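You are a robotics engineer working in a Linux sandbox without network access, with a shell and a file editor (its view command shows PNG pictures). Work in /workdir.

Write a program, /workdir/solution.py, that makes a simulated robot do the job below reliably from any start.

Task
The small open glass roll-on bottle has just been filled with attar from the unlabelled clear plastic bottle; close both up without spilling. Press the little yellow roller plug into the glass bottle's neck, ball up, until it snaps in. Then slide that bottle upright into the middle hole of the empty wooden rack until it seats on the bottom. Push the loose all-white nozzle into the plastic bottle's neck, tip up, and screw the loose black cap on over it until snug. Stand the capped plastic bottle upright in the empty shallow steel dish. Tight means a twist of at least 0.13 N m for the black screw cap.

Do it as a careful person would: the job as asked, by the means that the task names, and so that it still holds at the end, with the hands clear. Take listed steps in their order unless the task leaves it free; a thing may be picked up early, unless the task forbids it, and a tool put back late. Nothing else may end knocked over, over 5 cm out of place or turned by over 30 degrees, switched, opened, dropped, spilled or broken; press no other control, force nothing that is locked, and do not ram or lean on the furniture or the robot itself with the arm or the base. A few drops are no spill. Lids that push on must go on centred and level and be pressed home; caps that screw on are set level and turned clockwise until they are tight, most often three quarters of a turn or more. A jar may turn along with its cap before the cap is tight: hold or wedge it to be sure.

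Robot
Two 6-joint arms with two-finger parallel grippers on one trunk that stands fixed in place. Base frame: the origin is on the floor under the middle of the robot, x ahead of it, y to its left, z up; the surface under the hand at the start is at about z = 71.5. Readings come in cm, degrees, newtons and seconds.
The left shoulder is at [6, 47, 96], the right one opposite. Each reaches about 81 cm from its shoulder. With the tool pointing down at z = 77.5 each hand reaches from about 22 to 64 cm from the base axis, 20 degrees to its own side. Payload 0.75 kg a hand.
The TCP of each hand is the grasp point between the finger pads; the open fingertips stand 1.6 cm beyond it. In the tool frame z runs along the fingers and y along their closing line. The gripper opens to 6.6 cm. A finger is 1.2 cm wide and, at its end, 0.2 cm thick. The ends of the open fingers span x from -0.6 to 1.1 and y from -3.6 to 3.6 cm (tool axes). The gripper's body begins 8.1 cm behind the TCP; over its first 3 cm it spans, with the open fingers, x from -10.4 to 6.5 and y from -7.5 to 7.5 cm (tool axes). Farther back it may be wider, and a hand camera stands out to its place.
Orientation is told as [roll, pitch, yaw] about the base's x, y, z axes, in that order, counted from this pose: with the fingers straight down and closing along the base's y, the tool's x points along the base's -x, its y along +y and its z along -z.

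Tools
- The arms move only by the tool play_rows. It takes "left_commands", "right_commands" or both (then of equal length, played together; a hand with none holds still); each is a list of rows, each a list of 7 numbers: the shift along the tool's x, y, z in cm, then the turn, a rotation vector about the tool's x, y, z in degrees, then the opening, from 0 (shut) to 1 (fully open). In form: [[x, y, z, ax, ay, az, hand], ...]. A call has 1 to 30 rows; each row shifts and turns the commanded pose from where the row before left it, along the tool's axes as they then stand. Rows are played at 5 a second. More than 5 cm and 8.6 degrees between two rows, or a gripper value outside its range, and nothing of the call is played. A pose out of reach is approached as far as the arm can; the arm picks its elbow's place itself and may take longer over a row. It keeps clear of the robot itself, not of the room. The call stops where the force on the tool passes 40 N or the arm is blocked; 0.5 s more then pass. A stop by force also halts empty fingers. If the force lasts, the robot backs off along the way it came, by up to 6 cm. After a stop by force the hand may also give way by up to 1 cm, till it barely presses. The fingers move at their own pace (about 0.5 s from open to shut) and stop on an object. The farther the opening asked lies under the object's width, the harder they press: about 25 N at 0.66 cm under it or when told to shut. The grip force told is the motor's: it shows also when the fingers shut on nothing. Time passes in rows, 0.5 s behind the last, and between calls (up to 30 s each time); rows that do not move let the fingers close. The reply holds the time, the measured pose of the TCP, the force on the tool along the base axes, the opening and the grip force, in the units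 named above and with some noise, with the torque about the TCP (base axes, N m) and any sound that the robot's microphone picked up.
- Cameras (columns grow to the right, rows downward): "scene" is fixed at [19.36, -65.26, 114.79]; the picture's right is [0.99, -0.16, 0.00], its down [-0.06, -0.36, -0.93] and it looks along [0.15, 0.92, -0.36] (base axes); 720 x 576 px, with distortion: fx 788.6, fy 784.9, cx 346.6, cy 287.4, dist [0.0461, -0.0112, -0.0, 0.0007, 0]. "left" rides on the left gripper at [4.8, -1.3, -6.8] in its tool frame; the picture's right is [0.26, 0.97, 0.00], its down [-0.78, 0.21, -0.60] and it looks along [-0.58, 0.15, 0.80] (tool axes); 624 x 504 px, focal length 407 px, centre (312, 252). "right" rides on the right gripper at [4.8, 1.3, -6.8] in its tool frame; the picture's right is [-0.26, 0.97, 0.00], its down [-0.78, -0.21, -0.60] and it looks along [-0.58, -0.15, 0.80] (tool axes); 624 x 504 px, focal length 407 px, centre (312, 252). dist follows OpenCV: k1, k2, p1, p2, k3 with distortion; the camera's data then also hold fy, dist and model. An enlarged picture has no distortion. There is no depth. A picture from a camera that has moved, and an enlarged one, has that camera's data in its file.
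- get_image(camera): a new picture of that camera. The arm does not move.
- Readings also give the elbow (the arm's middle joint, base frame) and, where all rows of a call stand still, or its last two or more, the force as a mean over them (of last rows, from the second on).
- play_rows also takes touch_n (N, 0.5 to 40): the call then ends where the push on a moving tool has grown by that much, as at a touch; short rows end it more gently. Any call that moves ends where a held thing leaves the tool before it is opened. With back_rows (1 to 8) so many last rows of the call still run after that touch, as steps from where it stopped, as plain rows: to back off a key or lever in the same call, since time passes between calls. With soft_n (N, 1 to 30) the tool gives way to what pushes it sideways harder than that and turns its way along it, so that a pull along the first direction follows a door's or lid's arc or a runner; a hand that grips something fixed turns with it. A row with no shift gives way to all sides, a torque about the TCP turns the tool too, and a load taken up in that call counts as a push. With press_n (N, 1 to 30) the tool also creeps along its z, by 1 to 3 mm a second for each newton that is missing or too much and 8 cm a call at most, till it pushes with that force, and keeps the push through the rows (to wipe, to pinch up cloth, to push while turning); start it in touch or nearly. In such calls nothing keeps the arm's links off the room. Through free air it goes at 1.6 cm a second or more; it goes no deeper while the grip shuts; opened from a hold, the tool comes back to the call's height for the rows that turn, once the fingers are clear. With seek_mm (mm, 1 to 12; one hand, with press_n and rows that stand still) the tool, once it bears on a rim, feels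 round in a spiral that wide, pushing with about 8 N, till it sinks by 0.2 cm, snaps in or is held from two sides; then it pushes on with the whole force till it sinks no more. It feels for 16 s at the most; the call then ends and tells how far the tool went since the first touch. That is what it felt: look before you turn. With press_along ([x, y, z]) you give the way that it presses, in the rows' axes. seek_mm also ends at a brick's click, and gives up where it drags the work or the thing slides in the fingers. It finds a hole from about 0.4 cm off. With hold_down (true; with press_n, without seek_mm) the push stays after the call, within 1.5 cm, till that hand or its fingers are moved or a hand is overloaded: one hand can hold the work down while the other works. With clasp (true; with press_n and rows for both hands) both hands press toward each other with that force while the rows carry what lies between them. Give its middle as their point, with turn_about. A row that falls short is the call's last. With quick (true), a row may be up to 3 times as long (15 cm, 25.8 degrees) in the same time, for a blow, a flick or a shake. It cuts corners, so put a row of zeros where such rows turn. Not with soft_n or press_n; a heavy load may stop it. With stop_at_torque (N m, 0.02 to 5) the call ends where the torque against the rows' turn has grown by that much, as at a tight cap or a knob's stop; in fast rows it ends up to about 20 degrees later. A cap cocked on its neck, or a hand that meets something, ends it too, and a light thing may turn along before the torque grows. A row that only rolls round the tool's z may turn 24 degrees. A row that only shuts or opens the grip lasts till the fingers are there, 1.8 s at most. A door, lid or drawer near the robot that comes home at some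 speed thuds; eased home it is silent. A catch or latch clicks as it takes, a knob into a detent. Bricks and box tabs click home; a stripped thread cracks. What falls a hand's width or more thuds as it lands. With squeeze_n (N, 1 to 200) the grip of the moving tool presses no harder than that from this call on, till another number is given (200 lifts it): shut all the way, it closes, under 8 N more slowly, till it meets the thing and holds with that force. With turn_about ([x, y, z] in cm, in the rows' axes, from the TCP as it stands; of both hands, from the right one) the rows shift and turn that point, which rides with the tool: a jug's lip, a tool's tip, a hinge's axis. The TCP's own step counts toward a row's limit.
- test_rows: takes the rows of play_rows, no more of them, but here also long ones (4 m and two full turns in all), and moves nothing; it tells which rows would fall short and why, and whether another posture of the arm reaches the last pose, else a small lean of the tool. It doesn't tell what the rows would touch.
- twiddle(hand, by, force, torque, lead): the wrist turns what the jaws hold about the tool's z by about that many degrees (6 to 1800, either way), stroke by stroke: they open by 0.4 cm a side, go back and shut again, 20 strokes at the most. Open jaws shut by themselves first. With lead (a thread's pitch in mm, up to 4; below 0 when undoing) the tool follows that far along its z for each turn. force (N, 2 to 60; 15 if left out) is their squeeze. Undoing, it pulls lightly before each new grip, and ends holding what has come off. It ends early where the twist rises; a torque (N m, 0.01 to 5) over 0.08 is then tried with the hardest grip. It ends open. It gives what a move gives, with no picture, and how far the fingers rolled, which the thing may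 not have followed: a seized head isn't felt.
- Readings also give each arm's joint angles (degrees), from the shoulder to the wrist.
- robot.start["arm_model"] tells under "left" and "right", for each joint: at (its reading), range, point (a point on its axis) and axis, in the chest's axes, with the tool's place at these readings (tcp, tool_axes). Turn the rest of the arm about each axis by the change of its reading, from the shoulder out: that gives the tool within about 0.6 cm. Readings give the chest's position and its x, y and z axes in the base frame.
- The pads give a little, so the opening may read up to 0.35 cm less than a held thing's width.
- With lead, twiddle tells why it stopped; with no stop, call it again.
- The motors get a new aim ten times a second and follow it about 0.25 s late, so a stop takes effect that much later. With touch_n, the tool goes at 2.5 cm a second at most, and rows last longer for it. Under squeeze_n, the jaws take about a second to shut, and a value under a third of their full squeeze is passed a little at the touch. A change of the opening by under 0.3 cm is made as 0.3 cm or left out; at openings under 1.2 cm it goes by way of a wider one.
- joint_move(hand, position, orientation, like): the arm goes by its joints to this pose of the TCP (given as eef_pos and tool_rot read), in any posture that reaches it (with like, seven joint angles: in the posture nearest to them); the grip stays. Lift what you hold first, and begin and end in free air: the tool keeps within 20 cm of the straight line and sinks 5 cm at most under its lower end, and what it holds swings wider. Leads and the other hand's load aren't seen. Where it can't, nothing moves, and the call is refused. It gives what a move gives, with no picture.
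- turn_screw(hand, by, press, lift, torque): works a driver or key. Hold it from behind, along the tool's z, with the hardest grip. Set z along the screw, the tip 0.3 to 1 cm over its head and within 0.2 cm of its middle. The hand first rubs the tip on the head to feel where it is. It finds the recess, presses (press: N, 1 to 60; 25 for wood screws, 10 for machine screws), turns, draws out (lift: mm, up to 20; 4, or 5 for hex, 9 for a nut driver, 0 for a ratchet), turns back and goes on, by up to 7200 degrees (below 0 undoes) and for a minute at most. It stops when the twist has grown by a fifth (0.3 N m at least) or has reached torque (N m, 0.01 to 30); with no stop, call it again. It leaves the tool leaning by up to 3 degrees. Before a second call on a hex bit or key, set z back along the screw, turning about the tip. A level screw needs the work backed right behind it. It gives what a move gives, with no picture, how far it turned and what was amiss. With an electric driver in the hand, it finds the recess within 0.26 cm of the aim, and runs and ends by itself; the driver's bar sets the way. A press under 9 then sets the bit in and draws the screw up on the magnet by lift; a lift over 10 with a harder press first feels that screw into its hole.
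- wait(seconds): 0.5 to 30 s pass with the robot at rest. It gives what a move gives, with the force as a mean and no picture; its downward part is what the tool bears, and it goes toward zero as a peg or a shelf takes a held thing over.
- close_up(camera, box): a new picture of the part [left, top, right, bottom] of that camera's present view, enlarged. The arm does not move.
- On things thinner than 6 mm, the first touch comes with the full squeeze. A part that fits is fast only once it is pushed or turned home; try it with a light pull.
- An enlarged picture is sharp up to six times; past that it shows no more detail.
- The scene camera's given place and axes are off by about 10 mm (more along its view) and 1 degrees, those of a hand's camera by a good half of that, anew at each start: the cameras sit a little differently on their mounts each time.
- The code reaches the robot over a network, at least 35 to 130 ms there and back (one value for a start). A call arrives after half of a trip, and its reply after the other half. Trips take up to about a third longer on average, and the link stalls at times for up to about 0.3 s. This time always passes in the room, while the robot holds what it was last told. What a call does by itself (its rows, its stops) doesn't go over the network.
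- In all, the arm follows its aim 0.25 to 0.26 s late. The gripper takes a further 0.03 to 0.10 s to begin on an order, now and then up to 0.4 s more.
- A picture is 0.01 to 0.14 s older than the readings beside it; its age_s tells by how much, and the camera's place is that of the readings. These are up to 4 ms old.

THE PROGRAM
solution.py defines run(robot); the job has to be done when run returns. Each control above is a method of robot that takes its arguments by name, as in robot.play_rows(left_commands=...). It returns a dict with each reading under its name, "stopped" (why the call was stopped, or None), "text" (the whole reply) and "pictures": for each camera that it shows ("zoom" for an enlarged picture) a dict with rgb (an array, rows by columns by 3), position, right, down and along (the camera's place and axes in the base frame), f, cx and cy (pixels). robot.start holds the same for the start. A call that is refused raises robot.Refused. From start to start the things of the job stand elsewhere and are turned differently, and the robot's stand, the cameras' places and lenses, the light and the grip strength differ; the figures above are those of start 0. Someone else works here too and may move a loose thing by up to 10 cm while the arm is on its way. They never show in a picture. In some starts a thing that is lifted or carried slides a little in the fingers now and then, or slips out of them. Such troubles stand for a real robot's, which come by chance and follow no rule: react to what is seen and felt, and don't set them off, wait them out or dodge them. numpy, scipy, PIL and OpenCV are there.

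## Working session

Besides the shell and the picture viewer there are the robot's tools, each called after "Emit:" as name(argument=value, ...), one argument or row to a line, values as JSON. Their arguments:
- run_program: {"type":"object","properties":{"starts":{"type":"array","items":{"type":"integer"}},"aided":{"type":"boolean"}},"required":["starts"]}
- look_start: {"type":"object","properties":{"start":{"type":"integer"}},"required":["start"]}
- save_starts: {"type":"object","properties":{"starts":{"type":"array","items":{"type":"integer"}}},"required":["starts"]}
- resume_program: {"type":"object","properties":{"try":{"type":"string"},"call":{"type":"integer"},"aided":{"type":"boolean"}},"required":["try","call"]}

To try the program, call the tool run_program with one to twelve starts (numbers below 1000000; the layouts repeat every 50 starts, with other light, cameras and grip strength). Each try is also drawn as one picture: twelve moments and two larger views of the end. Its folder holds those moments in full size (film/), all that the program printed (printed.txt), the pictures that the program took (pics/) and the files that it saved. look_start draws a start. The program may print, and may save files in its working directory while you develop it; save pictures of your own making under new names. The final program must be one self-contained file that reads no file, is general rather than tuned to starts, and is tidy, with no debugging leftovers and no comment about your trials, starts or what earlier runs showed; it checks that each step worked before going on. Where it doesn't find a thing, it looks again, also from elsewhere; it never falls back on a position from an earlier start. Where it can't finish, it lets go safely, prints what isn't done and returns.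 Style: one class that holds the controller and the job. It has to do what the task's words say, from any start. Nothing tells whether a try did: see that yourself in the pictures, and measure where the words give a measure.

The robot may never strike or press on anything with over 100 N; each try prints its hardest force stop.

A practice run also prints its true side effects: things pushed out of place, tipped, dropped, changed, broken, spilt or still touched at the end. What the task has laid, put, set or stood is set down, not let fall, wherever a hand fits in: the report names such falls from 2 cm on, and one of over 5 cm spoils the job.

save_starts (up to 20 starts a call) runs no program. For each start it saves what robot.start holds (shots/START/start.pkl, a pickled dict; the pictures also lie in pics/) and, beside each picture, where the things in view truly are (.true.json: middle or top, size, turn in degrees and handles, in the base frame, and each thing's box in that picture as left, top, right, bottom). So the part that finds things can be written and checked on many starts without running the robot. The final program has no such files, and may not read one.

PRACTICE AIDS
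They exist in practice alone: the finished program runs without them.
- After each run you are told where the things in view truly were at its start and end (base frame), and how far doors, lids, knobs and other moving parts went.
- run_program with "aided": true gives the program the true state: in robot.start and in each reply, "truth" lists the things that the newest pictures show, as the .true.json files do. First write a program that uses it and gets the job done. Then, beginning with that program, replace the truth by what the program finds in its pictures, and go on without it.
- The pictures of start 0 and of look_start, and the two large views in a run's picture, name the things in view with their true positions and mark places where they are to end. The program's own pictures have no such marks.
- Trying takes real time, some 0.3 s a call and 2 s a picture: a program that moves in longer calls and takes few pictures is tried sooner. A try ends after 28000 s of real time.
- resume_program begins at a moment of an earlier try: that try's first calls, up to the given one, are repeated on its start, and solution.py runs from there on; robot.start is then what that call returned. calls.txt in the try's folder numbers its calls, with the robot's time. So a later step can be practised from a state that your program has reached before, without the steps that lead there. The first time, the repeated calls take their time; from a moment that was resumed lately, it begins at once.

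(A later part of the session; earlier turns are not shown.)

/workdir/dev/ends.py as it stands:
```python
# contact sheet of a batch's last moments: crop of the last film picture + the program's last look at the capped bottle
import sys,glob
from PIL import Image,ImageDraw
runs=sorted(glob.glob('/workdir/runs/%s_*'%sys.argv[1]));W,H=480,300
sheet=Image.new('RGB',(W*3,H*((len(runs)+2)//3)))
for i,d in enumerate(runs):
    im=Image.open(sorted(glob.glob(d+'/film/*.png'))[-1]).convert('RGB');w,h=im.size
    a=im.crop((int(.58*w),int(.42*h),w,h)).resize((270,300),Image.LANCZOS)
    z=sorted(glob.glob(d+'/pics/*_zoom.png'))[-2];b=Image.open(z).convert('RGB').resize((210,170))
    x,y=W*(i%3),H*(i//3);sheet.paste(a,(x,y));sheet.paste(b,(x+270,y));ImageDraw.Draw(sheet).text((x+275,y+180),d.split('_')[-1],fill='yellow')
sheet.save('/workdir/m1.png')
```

Emit:
run_program(
  starts=[1294,1299,1303,1309,1314,1318,1326,1332,1335,1341,1346,1348],
)

```text
start 1294: the program ran to its end; ended at 564 s after 441 calls; force stops 0; side effects: none; picture: runs/082_start1294/film.png
truly, at the start (base frame, cm): roller plug middle [38.0, 11.0, 72.3], turned -90.0 degrees; roll-on bottle middle [33.2, 7.2, 74.8], turned 44.0 degrees; third rack hole top [48.0, 11.0, 72.3], turned -90.0 degrees; plain plastic bottle middle [24.8, -10.9, 76.1], turned 79.0 degrees; steel drip dish middle [44.5, -6.0, 72.4], turned -90.0 degrees; white nozzle middle [33.0, 15.0, 72.6], turned -90.0 degrees; black screw cap middle [33.0, -11.0, 72.8], turned -90.0 degrees; bottle rack middle [48.0, 11.0, 73.0], turned -90.0 degrees
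truly, at the end (base frame, cm): roller plug middle [47.8, 11.0, 78.9], turned 9.0 degrees; roll-on bottle middle [47.8, 11.0, 75.6], turned 74.0 degrees; third rack hole top [48.0, 11.0, 72.3], turned -90.0 degrees; plain plastic bottle middle [44.5, -6.1, 76.5], turned -40.0 degrees; steel drip dish middle [44.5, -6.0, 72.4], turned -90.0 degrees; tester card middle [31.0, -50.0, 71.5], turned -90.0 degrees; gold cap middle [50.0, 50.2, 73.0], turned -90.0 degrees; gold cap middle [51.0, 53.1, 73.0], turned -90.0 degrees; gold cap middle [52.5, 51.0, 73.0], turned -90.0 degrees; steel cap dish middle [52.5, 51.0, 72.3], turned -90.0 degrees; sponge middle [56.0, -39.5, 72.8]; kitchen scale tare button middle [49.9, -61.0, 73.4], slid to -0.0 (shut 0.0, open 0.2); small glass beaker middle [54.0, -28.0, 74.4], turned -90.0 degrees; gold cap middle [54.0, 53.1, 73.0], turned -90.0 degrees; felt pen middle [51.4, 26.1, 71.9], turned 8.0 degrees; kitchen scale middle [58.5, -55.5, 72.4], turned -90.0 degrees
truly, parts that move: syringe plunger slides from 0 (shut) to 58 (open) mm: -0 at the start, -0 to -0 on the way, -0 at the end; kitchen scale tare button slides from 0 (shut) to 2 (open) mm: -0 at the start, -0 to -0 on the way, -0 at the end

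start 1299: the program ran to its end; ended at 528 s after 440 calls; force stops 0; side effects: none; picture: runs/082_start1299/film.png
truly, at the start (base frame, cm): roller plug middle [33.0, 16.0, 72.3], turned -90.0 degrees; roll-on bottle middle [33.9, 12.8, 74.8], turned 144.0 degrees; third rack hole top [43.0, 16.0, 72.3], turned -90.0 degrees; plain plastic bottle middle [32.3, -12.1, 76.1], turned 92.0 degrees; steel drip dish middle [39.5, -1.0, 72.4], turned -90.0 degrees; black screw cap middle [28.0, -6.0, 72.8], turned -90.0 degrees; tester card middle [48.0, -9.0, 71.5], turned -95.0 degrees; small glass beaker middle [49.0, -23.0, 74.4], turned -90.0 degrees; felt pen middle [46.4, 31.1, 71.9], turned 8.0 degrees; bottle rack middle [43.0, 16.0, 73.0], turned -90.0 degrees; syringe plunger middle [53.4, 30.4, 72.4], slid to -0.0 (shut 0.0, open 5.8); syringe middle [53.6, 32.2, 72.4], turned -96.0 degrees; white nozzle middle [28.0, 20.0, 72.6], turned -90.0 degrees; small steel funnel middle [59.0, -18.5, 73.5], turned -90.0 degrees; sponge middle [51.0, -34.5, 72.8]; gold cap middle [45.0, 55.2, 73.0], turned -90.0 degrees
truly, at the end (base frame, cm): roller plug middle [43.0, 16.1, 78.9], turned -38.0 degrees; roll-on bottle middle [43.0, 16.1, 75.6], turned 170.0 degrees; third rack hole top [43.0, 16.0, 72.3], turned -90.0 degrees; plain plastic bottle middle [39.7, -1.1, 76.5], turned -18.0 degrees; steel drip dish middle [39.5, -1.0, 72.4], turned -90.0 degrees; tester card middle [26.0, -45.0, 71.5], turned -90.0 degrees; kitchen scale tare button middle [44.9, -56.0, 73.4], slid to -0.0 (shut 0.0, open 0.2); felt pen middle [46.4, 31.1, 71.9], turned 8.0 degrees; sponge middle [51.0, -34.5, 72.8]; kitchen scale middle [53.5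, -50.5, 72.4], turned -90.0 degrees; small glass beaker middle [49.0, -23.0, 74.4], turned -90.0 degrees; syringe middle [53.6, 32.2, 72.4], turned -96.0 degrees; syringe plunger middle [53.4, 30.4, 72.4], slid to -0.0 (shut 0.0, open 5.8); bottle rack middle [43.0, 16.0, 73.0], turned -90.0 degrees
truly, parts that move: syringe plunger slides from 0 (shut) to 58 (open) mm: -0 at the start, -0 to -0 on the way, -0 at the end; kitchen scale tare button slides from 0 (shut) to 2 (open) mm: -0 at the start, -0 to -0 on the way, -0 at the end

start 1303: the program ran to its end; ended at 520 s after 422 calls; force stops 0; side effects: none; picture: runs/082_start1303/film.png
truly, at the start (base frame, cm): roller plug middle [38.0, 6.0, 72.3], turned -90.0 degrees; roll-on bottle middle [29.1, -11.7, 74.8], turned -118.0 degrees; third rack hole top [48.0, 6.0, 72.3], turned -90.0 degrees; plain plastic bottle middle [30.0, 0.8, 76.1], turned -68.0 degrees; steel drip dish middle [44.5, -11.0, 72.4], turned -90.0 degrees; white nozzle middle [33.0, 10.0, 72.6], turned -90.0 degrees; bottle rack middle [48.0, 6.0, 73.0], turned -90.0 degrees; black screw cap middle [33.0, -16.0, 72.8], turned -90.0 degrees; felt pen middle [51.4, 21.1, 71.9], turned 8.0 degrees; syringe plunger middle [58.4, 20.3, 72.4], slid to -0.0 (shut 0.0, open 5.8); syringe middle [58.6, 22.2, 72.4], turned -96.0 degrees; tester card middle [53.0, -19.0, 71.5], turned -95.0 degrees; small glass beaker middle [54.0, -33.0, 74.4], turned -90.0 degrees
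truly, at the end (base frame, cm): roller plug middle [47.9, 6.0, 78.9], turned 125.0 degrees; roll-on bottle middle [47.9, 6.0, 75.6], turned 43.0 degrees; third rack hole top [48.0, 6.0, 72.3], turned -90.0 degrees; plain plastic bottle middle [44.5, -11.1, 76.5], turned 149.0 degrees; steel drip dish middle [44.5, -11.0, 72.4], turned -90.0 degrees; tester card middle [31.0, -55.0, 71.5], turned -90.0 degrees; gold cap middle [50.0, 45.2, 73.0], turned -90.0 degrees; gold cap middle [51.0, 48.1, 73.0], turned -90.0 degrees; gold cap middle [52.5, 46.0, 73.0], turned -90.0 degrees; small glass beaker middle [54.0, -33.0, 74.4], turned -90.0 degrees; steel cap dish middle [52.5, 46.0, 72.3], turned -90.0 degrees; gold cap middle [54.0, 48.1, 73.0], turned -90.0 degrees; sponge middle [56.0, -44.5, 72.8]; gold cap middle [55.0, 45.2, 73.0], turned -90.0 degrees; black screw cap middle [44.5, -11.1, 81.2], turned 173.0 degrees; felt pen middle [51.4, 21.1, 71.9], turned 8.0 degrees
truly, parts that move: syringe plunger slides from 0 (shut) to 58 (open) mm: -0 at the start, -0 to -0 on the way, -0 at the end; kitchen scale tare button slides from 0 (shut) to 2 (open) mm: -0 at the start, -0 to -0 on the way, -0 at the end

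start 1309: the program ran to its end; ended at 577 s after 471 calls; force stops 0; side effects: none; picture: runs/082_start1309/film.png
truly, at the start (base frame, cm): roller plug middle [43.0, 6.0, 72.3], turned -90.0 degrees; roll-on bottle middle [30.9, -7.5, 74.8], turned 120.0 degrees; third rack hole top [53.0, 6.0, 72.3], turned -90.0 degrees; plain plastic bottle middle [35.1, -1.5, 76.1], turned -76.0 degrees; steel drip dish middle [48.9, -13.4, 72.4], turned 171.0 degrees; black screw cap middle [38.0, -16.0, 72.8], turned -90.0 degrees; white nozzle middle [38.0, 10.0, 72.6], turned -90.0 degrees; tester card middle [58.0, -19.0, 71.5], turned -95.0 degrees; bottle rack middle [53.0, 6.0, 73.0], turned -90.0 degrees; small glass beaker middle [59.0, -33.0, 74.4], turned -90.0 degrees
truly, at the end (base frame, cm): roller plug middle [53.1, 5.9, 78.9], turned 50.0 degrees; roll-on bottle middle [53.1, 5.9, 75.6], turned 153.0 degrees; third rack hole top [53.0, 6.0, 72.3], turned -90.0 degrees; plain plastic bottle middle [48.8, -13.4, 76.5], turned 151.0 degrees; steel drip dish middle [48.9, -13.4, 72.4], turned 171.0 degrees; tester card middle [36.0, -55.0, 71.5], turned -90.0 degrees; black screw cap middle [48.8, -13.4, 81.2], turned 171.0 degrees; small glass beaker middle [59.0, -33.0, 74.4], turned -90.0 degrees; sponge middle [61.0, -44.5, 72.8]; kitchen scale tare button middle [54.9, -66.0, 73.4], slid to -0.0 (shut 0.0, open 0.2); felt pen middle [56.4, 21.1, 71.9], turned 8.0 degrees
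truly, parts that move: syringe plunger slides from 0 (shut) to 58 (open) mm: -0 at the start, -0 to -0 on the way, -0 at the end; kitchen scale tare button slides from 0 (shut) to 2 (open) mm: -0 at the start, -0 to -0 on the way, -0 at the end

start 1314: the program ran to its end; ended at 499 s after 385 calls; force stops 0; side effects: none; picture: runs/082_start1314/film.png
truly, at the start (base frame, cm): roller plug middle [43.0, 16.0, 72.3], turned -90.0 degrees; roll-on bottle middle [44.2, 9.2, 74.8], turned -35.0 degrees; third rack hole top [53.0, 16.0, 72.3], turned -90.0 degrees; plain plastic bottle middle [27.7, -3.0, 76.1], turned 100.0 degrees; steel drip dish middle [49.5, -1.0, 72.4], turned -90.0 degrees; white nozzle middle [38.0, 20.0, 72.6], turned -90.0 degrees; black screw cap middle [38.0, -6.0, 72.8], turned -90.0 degrees; bottle rack middle [53.0, 16.0, 73.0], turned -90.0 degrees; felt pen middle [56.4, 31.1, 71.9], turned 8.0 degrees; syringe plunger middle [63.4, 30.3, 72.4], slid to -0.0 (shut 0.0, open 5.8); syringe middle [63.6, 32.2, 72.4], turned -96.0 degrees; tester card middle [58.0, -9.0, 71.5], turned -95.0 degrees
truly, at the end (base frame, cm): roller plug middle [52.9, 16.1, 78.9], turned -83.0 degrees; roll-on bottle middle [52.9, 16.1, 75.6], turned -24.0 degrees; third rack hole top [53.0, 16.0, 72.3], turned -90.0 degrees; plain plastic bottle middle [49.3, -1.2, 76.5], turned -68.0 degrees; steel drip dish middle [49.5, -1.0, 72.4], turned -90.0 degrees; tester card middle [36.0, -45.0, 71.5], turned -90.0 degrees; kitchen scale tare button middle [54.9, -56.0, 73.4], slid to -0.0 (shut 0.0, open 0.2); felt pen middle [56.4, 31.1, 71.9], turned 8.0 degrees; sponge middle [61.0, -34.5, 72.8]; small glass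 beaker middle [59.0, -23.0, 74.4], turned -90.0 degrees; bottle rack middle [53.0, 16.0, 73.0], turned -90.0 degrees; kitchen scale middle [63.5, -50.5, 72.4], turned -90.0 degrees
truly, parts that move: syringe plunger slides from 0 (shut) to 58 (open) mm: -0 at the start, -0 to -0 on the way, -0 at the end; kitchen scale tare button slides from 0 (shut) to 2 (open) mm: -0 at the start, -0 to -0 on the way, -0 at the end

start 1318: the program ran to its end; ended at 699 s after 584 calls; force stops 0; side effects: none; picture: runs/082_start1318/film.png
truly, at the start (base frame, cm): roller plug middle [43.0, 11.0, 72.3], turned -90.0 degrees; roll-on bottle middle [45.2, 1.6, 74.8], turned 128.0 degrees; third rack hole top [53.0, 11.0, 72.3], turned -90.0 degrees; plain plastic bottle middle [29.7, -13.1, 76.1], turned 154.0 degrees; steel drip dish middle [49.5, -6.0, 72.4], turned -90.0 degrees; black screw cap middle [38.0, -11.0, 72.8], turned -90.0 degrees; white nozzle middle [38.0, 15.0, 72.6], turned -90.0 degrees; tester card middle [58.0, -14.0, 71.5], turned -95.0 degrees; small glass beaker middle [59.0, -28.0, 74.4], turned -90.0 degrees; bottle rack middle [53.0, 11.0, 73.0], turned -90.0 degrees; small steel funnel middle [69.0, -23.5, 73.5], turned -90.0 degrees; sponge middle [61.0, -39.5, 72.8]; felt pen middle [56.4, 26.1, 71.9], turned 8.0 degrees; tester card middle [36.0, -50.0, 71.5], turned -90.0 degrees
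truly, at the end (base frame, cm): roller plug middle [52.8, 11.0, 78.9], turned -54.0 degrees; roll-on bottle middle [52.8, 11.0, 75.6], turned 140.0 degrees; third rack hole top [52.9, 11.0, 72.3], turned -90.0 degrees; plain plastic bottle middle [49.2, -6.0, 76.5], turned 15.0 degrees; steel drip dish middle [49.5, -6.0, 72.4], turned -90.0 degrees; tester card middle [36.0, -50.0, 71.5], turned -90.0 degrees; kitchen scale tare button middle [54.9, -61.0, 73.4], slid to -0.0 (shut 0.0, open 0.2); sponge middle [61.0, -39.5, 72.8]; small glass beaker middle [59.0, -28.0, 74.4], turned -90.0 degrees; felt pen middle [56.4, 26.1, 71.9], turned 8.0 degrees; black screw cap middle [49.2, -6.0, 81.2], turned 176.0 degrees
truly, parts that move: syringe plunger slides from 0 (shut) to 58 (open) mm: -0 at the start, -0 to -0 on the way, -0 at the end; kitchen scale tare button slides from 0 (shut) to 2 (open) mm: -0 at the start, -0 to -0 on the way, -0 at the end

start 1326: the program ran to its end; ended at 552 s after 486 calls; force stops 0; side effects: none; picture: runs/082_start1326/film.png
truly, at the start (base frame, cm): roller plug middle [38.0, 6.0, 72.3], turned -90.0 degrees; roll-on bottle middle [24.6, 10.4, 74.8], turned 154.0 degrees; third rack hole top [48.0, 6.0, 72.3], turned -90.0 degrees; plain plastic bottle middle [35.6, 0.7, 76.1], turned -14.0 degrees; steel drip dish middle [44.5, -11.0, 72.4], turned -90.0 degrees; white nozzle middle [33.0, 10.0, 72.6], turned -90.0 degrees; black screw cap middle [33.0, -16.0, 72.8], turned -90.0 degrees; bottle rack middle [48.0, 6.0, 73.0], turned -90.0 degrees; felt pen middle [51.4, 21.1, 71.9], turned 8.0 degrees; tester card middle [53.0, -19.0, 71.5], turned -95.0 degrees; syringe plunger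 middle [58.4, 20.3, 72.4], slid to -0.0 (shut 0.0, open 5.8); syringe middle [58.6, 22.2, 72.4], turned -96.0 degrees; small glass beaker middle [54.0, -33.0, 74.4], turned -90.0 degrees
truly, at the end (base frame, cm): roller plug middle [48.0, 5.9, 78.9], turned 47.0 degrees; roll-on bottle middle [48.0, 5.9, 75.6], turned -157.0 degrees; third rack hole top [48.0, 6.0, 72.3], turned -90.0 degrees; plain plastic bottle middle [44.4, -11.1, 76.5], turned -40.0 degrees; steel drip dish middle [44.5, -11.0, 72.4], turned -90.0 degrees; tester card middle [31.0, -55.0, 71.5], turned -90.0 degrees; small glass beaker middle [54.0, -33.0, 74.4], turned -90.0 degrees; sponge middle [56.0, -44.5, 72.8]; black screw cap middle [44.4, -11.1, 81.2], turned 170.0 degrees; kitchen scale tare button middle [49.9, -66.0, 73.4], slid to -0.0 (shut 0.0, open 0.2); felt pen middle [51.4, 21.1, 71.9], turned 8.0 degrees; tester card middle [53.0, -19.0, 71.5], turned -95.0 degrees; kitchen scale middle [58.5, -60.5, 72.4], turned -90.0 degrees; syringe middle [58.6, 22.2, 72.4], turned -96.0 degrees
truly, parts that move: syringe plunger slides from 0 (shut) to 58 (open) mm: -0 at the start, -0 to -0 on the way, -0 at the end; kitchen scale tare button slides from 0 (shut) to 2 (open) mm: -0 at the start, -0 to -0 on the way, -0 at the end

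start 1332: the program ran to its end; ended at 542 s after 449 calls; force stops 0; side effects: none; picture: runs/082_start1332/film.png
truly, at the start (base frame, cm): roller plug middle [38.0, 11.0, 72.3], turned -90.0 degrees; roll-on bottle middle [24.9, 1.5, 74.8], turned -141.0 degrees; third rack hole top [48.0, 11.0, 72.3], turned -90.0 degrees; plain plastic bottle middle [31.1, -17.4, 76.1], turned -58.0 degrees; steel drip dish middle [44.5, -6.0, 72.4], turned -90.0 degrees; black screw cap middle [33.0, -11.0, 72.8], turned -90.0 degrees; white nozzle middle [33.0, 15.0, 72.6], turned -90.0 degrees; tester card middle [53.0, -14.0, 71.5], turned -95.0 degrees; small glass beaker middle [54.0, -28.0, 74.4], turned -90.0 degrees; bottle rack middle [48.0, 11.0, 73.0], turned -90.0 degrees
truly, at the end (base frame, cm): roller plug middle [47.9, 10.9, 78.9], turned 157.0 degrees; roll-on bottle middle [47.9, 10.9, 75.6], turned 170.0 degrees; third rack hole top [48.0, 11.0, 72.3], turned -90.0 degrees; plain plastic bottle middle [44.3, -6.4, 76.5], turned -178.0 degrees; steel drip dish middle [44.5, -6.0, 72.4], turned -90.0 degrees; tester card middle [31.0, -50.0, 71.5], turned -90.0 degrees; sponge middle [56.0, -39.5, 72.8]; small glass beaker middle [54.0, -28.0, 74.4], turned -90.0 degrees; kitchen scale tare button middle [49.9, -61.0, 73.4], slid to -0.0 (shut 0.0, open 0.2); felt pen middle [51.4, 26.1, 71.9], turned 8.0 degrees; kitchen scale middle [58.5, -55.5, 72.4], turned -90.0 degrees; black screw cap middle [44.3, -6.4, 81.2], turned 175.0 degrees; syringe middle [58.6, 27.2, 72.4], turned -96.0 degrees; syringe plunger middle [58.4, 25.3, 72.4], slid to -0.0 (shut 0.0, open 5.8); bottle rack middle [48.0, 11.0, 73.0], turned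 -90.0 degrees
truly, parts that move: syringe plunger slides from 0 (shut) to 58 (open) mm: -0 at the start, -0 to -0 on the way, -0 at the end; kitchen scale tare button slides from 0 (shut) to 2 (open) mm: -0 at the start, -0 to -0 on the way, -0 at the end

start 1335: the program ran to its end; ended at 517 s after 442 calls; force stops 0; side effects: none; picture: runs/082_start1335/film.png
truly, at the start (base frame, cm): roller plug middle [43.0, 6.0, 72.3], turned -90.0 degrees; roll-on bottle middle [37.0, 5.4, 74.8], turned -30.0 degrees; third rack hole top [53.0, 6.0, 72.3], turned -90.0 degrees; plain plastic bottle middle [40.5, -22.1, 76.1], turned 99.0 degrees; steel drip dish middle [49.5, -11.0, 72.4], turned -90.0 degrees; white nozzle middle [38.0, 10.0, 72.6], turned -90.0 degrees; black screw cap middle [38.0, -16.0, 72.8], turned -90.0 degrees; bottle rack middle [53.0, 6.0, 73.0], turned -90.0 degrees; felt pen middle [56.4, 21.1, 71.9], turned 8.0 degrees; tester card middle [58.0, -19.0, 71.5], turned -95.0 degrees
truly, at the end (base frame, cm): roller plug middle [53.0, 6.0, 78.9], turned -85.0 degrees; roll-on bottle middle [53.0, 6.0, 75.6], turned -18.0 degrees; third rack hole top [53.0, 6.0, 72.3], turned -90.0 degrees; plain plastic bottle middle [49.6, -11.1, 76.5], turned -42.0 degrees; steel drip dish middle [49.5, -11.0, 72.4], turned -90.0 degrees; tester card middle [36.0, -55.0, 71.5], turned -90.0 degrees; small glass beaker middle [59.0, -33.0, 74.4], turned -90.0 degrees; black screw cap middle [49.6, -11.1, 81.2], turned 169.0 degrees; sponge middle [61.0, -44.5, 72.8]; kitchen scale tare button middle [54.9, -66.0, 73.4], slid to -0.0 (shut 0.0, open 0.2); felt pen middle [56.4, 21.1, 71.9], turned 8.0 degrees
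truly, parts that move: syringe plunger slides from 0 (shut) to 58 (open) mm: -0 at the start, -0 to -0 on the way, -0 at the end; kitchen scale tare button slides from 0 (shut) to 2 (open) mm: -0 at the start, -0 to -0 on the way, -0 at the end

start 1341: the program ran to its end; ended at 550 s after 462 calls; force stops 0; side effects: none; picture: runs/082_start1341/film.png
truly, at the start (base frame, cm): roller plug middle [38.0, 6.0, 72.3], turned -90.0 degrees; roll-on bottle middle [38.4, -1.2, 74.8], turned -159.0 degrees; third rack hole top [48.0, 6.0, 72.3], turned -90.0 degrees; plain plastic bottle middle [29.3, -9.4, 76.1], turned -73.0 degrees; steel drip dish middle [44.5, -11.0, 72.4], turned -90.0 degrees; black screw cap middle [33.0, -16.0, 72.8], turned -90.0 degrees; white nozzle middle [33.0, 10.0, 72.6], turned -90.0 degrees; small glass beaker middle [54.0, -33.0, 74.4], turned -90.0 degrees; tester card middle [53.0, -19.0, 71.5], turned -95.0 degrees; bottle rack middle [48.0, 6.0, 73.0], turned -90.0 degrees; felt pen middle [51.4, 21.1, 71.9], turned 8.0 degrees; small steel funnel middle [64.0, -28.5, 73.5], turned -90.0 degrees
truly, at the end (base frame, cm): roller plug middle [48.0, 6.0, 78.9], turned -14.0 degrees; roll-on bottle middle [48.0, 6.0, 75.6], turned -134.0 degrees; third rack hole top [48.0, 6.0, 72.3], turned -90.0 degrees; plain plastic bottle middle [44.5, -11.3, 76.5], turned 139.0 degrees; steel drip dish middle [44.5, -11.0, 72.4], turned -90.0 degrees; tester card middle [31.0, -55.0, 71.5], turned -90.0 degrees; small glass beaker middle [54.0, -33.0, 74.4], turned -90.0 degrees; sponge middle [56.0, -44.5, 72.8]; black screw cap middle [44.5, -11.3, 81.2], turned 162.0 degrees; kitchen scale tare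 button middle [49.9, -66.0, 73.4], slid to -0.0 (shut 0.0, open 0.2); felt pen middle [51.4, 21.1, 71.9], turned 8.0 degrees; tester card middle [53.0, -19.0, 71.5], turned -95.0 degrees; kitchen scale middle [58.5, -60.5, 72.4], turned -90.0 degrees; syringe middle [58.6, 22.2, 72.4], turned -96.0 degrees
truly, parts that move: syringe plunger slides from 0 (shut) to 58 (open) mm: -0 at the start, -0 to -0 on the way, -0 at the end; kitchen scale tare button slides from 0 (shut) to 2 (open) mm: -0 at the start, -0 to -0 on the way, -0 at the end; atomiser button slides from 0 (shut) to 6 (open) mm: -0 at the start, -0 to -0 on the way, -0 at the end

start 1346: the program ran to its end; ended at 748 s after 596 calls; force stops 0; side effects: none; picture: runs/082_start1346/film.png
truly, at the start (base frame, cm): roller plug middle [48.0, 11.0, 72.3], turned -90.0 degrees; roll-on bottle middle [29.6, 2.4, 74.8], turned -71.0 degrees; third rack hole top [58.0, 11.0, 72.3], turned -90.0 degrees; plain plastic bottle middle [41.6, -17.7, 76.1], turned 113.0 degrees; steel drip dish middle [54.5, -6.0, 72.4], turned -90.0 degrees; black screw cap middle [43.0, -11.0, 72.8], turned -90.0 degrees; white nozzle middle [43.0, 15.0, 72.6], turned -90.0 degrees; bottle rack middle [58.0, 11.0, 73.0], turned -90.0 degrees; tester card middle [63.0, -14.0, 71.5], turned -95.0 degrees; small glass beaker middle [64.0, -28.0, 74.4], turned -90.0 degrees
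truly, at the end (base frame, cm): roller plug middle [58.3, 11.0, 78.9], turned 38.0 degrees; roll-on bottle middle [58.3, 11.0, 75.6], turned -13.0 degrees; third rack hole top [58.2, 11.0, 72.3], turned -90.0 degrees; plain plastic bottle middle [54.7, -6.2, 76.5], turned -18.0 degrees; steel drip dish middle [54.5, -6.0, 72.4], turned -90.0 degrees; tester card middle [41.0, -50.0, 71.5], turned -90.0 degrees; kitchen scale tare button middle [59.9, -61.0, 73.4], slid to -0.0 (shut 0.0, open 0.2)
truly, parts that move: syringe plunger slides from 0 (shut) to 58 (open) mm: -0 at the start, -0 to -0 on the way, -0 at the end; kitchen scale tare button slides from 0 (shut) to 2 (open) mm: -0 at the start, -0 to -0 on the way, -0 at the end
Trouble: the plastic bottle doesn't come down.

start 1348: the program ran to its end; ended at 508 s after 431 calls; force stops 0; side effects: none; picture: runs/082_start1348/film.png
truly, at the start (base frame, cm): roller plug middle [38.0, 16.0, 72.3], turned -90.0 degrees; roll-on bottle middle [28.9, 5.9, 74.8], turned 3.0 degrees; third rack hole top [48.0, 16.0, 72.3], turned -90.0 degrees; plain plastic bottle middle [23.6, -1.9, 76.1], turned -132.0 degrees; steel drip dish middle [44.5, -1.0, 72.4], turned -90.0 degrees; black screw cap middle [33.0, -6.0, 72.8], turned -90.0 degrees; white nozzle middle [33.0, 20.0, 72.6], turned -90.0 degrees; bottle rack middle [48.0, 16.0, 73.0], turned -90.0 degrees; felt pen middle [51.4, 31.1, 71.9], turned 8.0 degrees; tester card middle [53.0, -9.0, 71.5], turned -95.0 degrees; syringe plunger middle [58.4, 30.3, 72.4], slid to -0.0 (shut 0.0, open 5.8); syringe middle [58.6, 32.2, 72.4], turned -96.0 degrees; small glass beaker middle [54.0, -23.0, 74.4], turned -90.0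 degrees; small steel funnel middle [64.0, -18.5, 73.5], turned -90.0 degrees; steel cap dish middle [52.5, 56.0, 72.3], turned -90.0 degrees
truly, at the end (base frame, cm): roller plug middle [47.7, 16.2, 78.9], turned -69.0 degrees; roll-on bottle middle [47.7, 16.2, 75.6], turned 42.0 degrees; third rack hole top [47.9, 16.0, 72.3], turned -90.0 degrees; plain plastic bottle middle [44.5, -1.2, 76.5], turned 171.0 degrees; steel drip dish middle [44.5, -1.0, 72.4], turned -90.0 degrees; tester card middle [31.0, -45.0, 71.5], turned -90.0 degrees; kitchen scale tare button middle [49.9, -56.0, 73.4], slid to -0.0 (shut 0.0, open 0.2); felt pen middle [51.4, 31.1, 71.9], turned 8.0 degrees; sponge middle [56.0, -34.5, 72.8]; small glass beaker middle [54.0, -23.0, 74.4], turned -90.0 degrees; kitchen scale middle [58.5, -50.5, 72.4], turned -90.0 degrees; syringe middle [58.6, 32.2, 72.4], turned -96.0 degrees; bottle rack middle [47.9, 16.0, 73.0], turned -90.0 degrees; syringe plunger middle [58.4, 30.3, 72.4], slid to -0.0 (shut 0.0, open 5.8)
truly, parts that move: syringe plunger slides from 0 (shut) to 58 (open) mm: -0 at the start, -0 to -0 on the way, -0 at the end; kitchen scale tare button slides from 0 (shut) to 2 (open) mm: -0 at the start, -0 to -0 on the way, -0 at the end
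```

```bash
cd /workdir; cmp solution.py dev/final_v3.py && echo same; python3 dev/ends.py 082; for d in runs/082_*; do echo "$(basename $d): $(cat $d/printed.txt | tr '\n' ' ')"; done; grep -n -i -E "truth|pickle|open\(|trial|start [0-9]|debug" solution.py; grep -c "^class " solution.py; python3 -m pyflakes solution.py 2>&1 | head -3
```

```text
same
082_start1294: 
082_start1299: 
082_start1303: 
082_start1309: 
082_start1314: 
082_start1318: 
082_start1326: 
082_start1332: 
082_start1335: 
082_start1341: 
082_start1346: Trouble: the plastic bottle doesn't come down. 
082_start1348: 
2
python3.13: No module named pyflakes
```

View /workdir/m1.png

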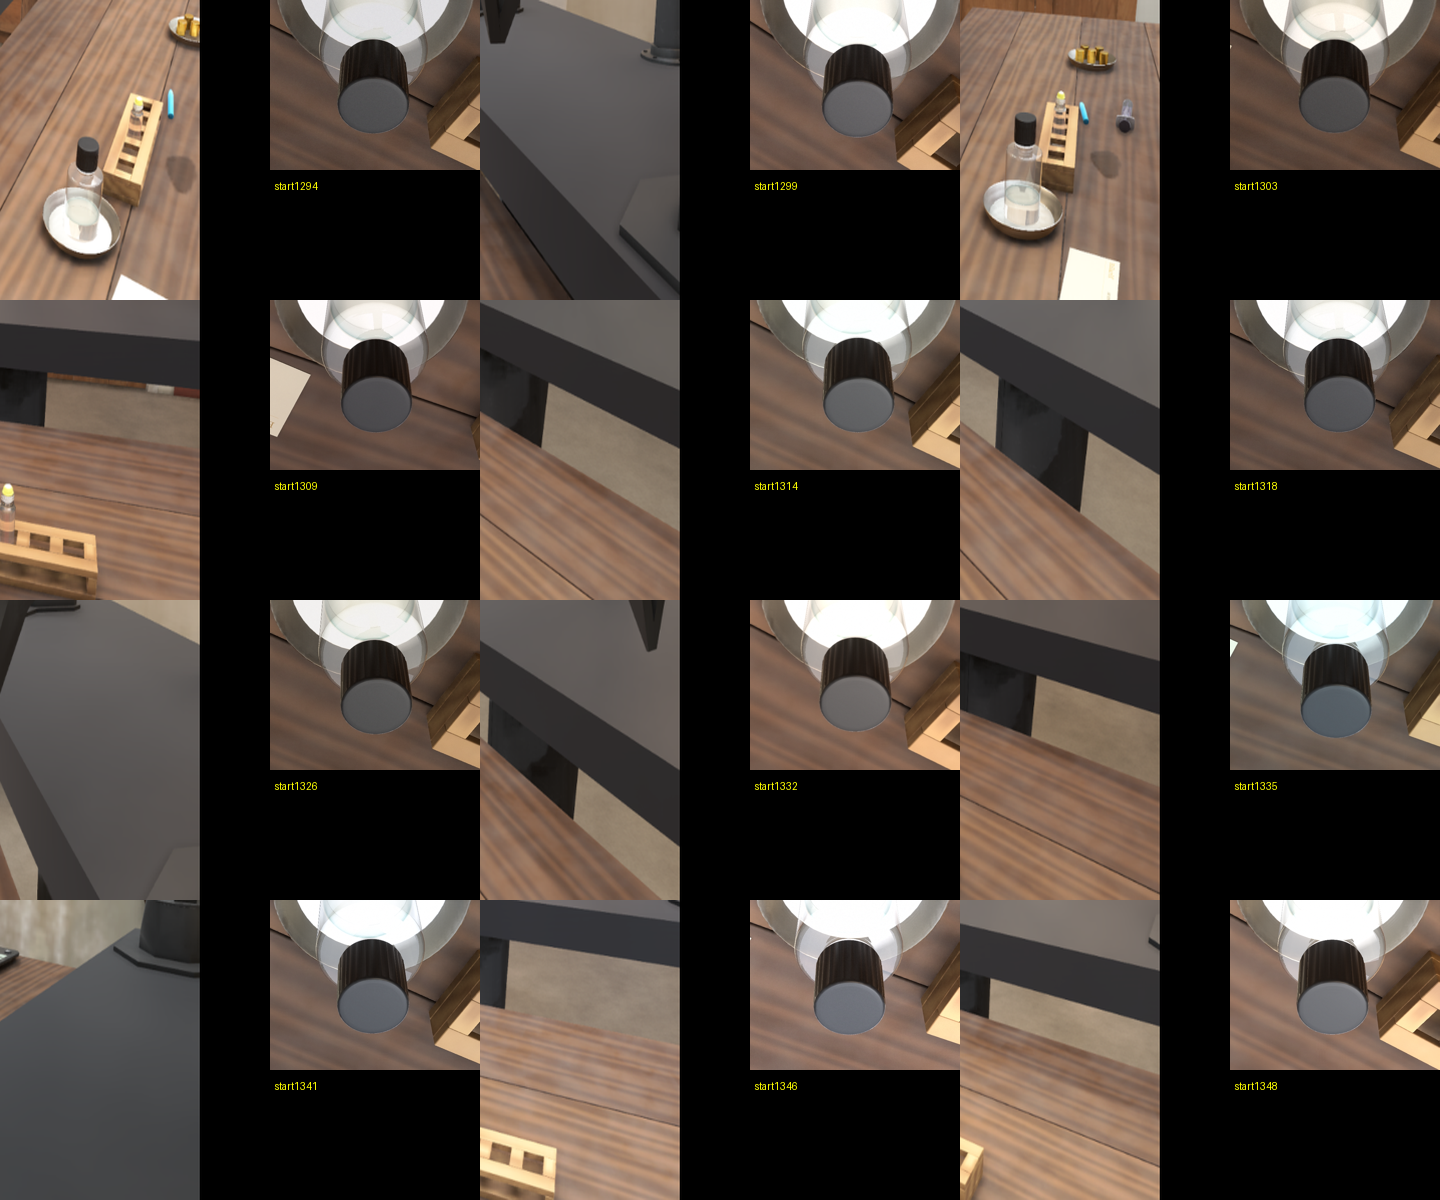

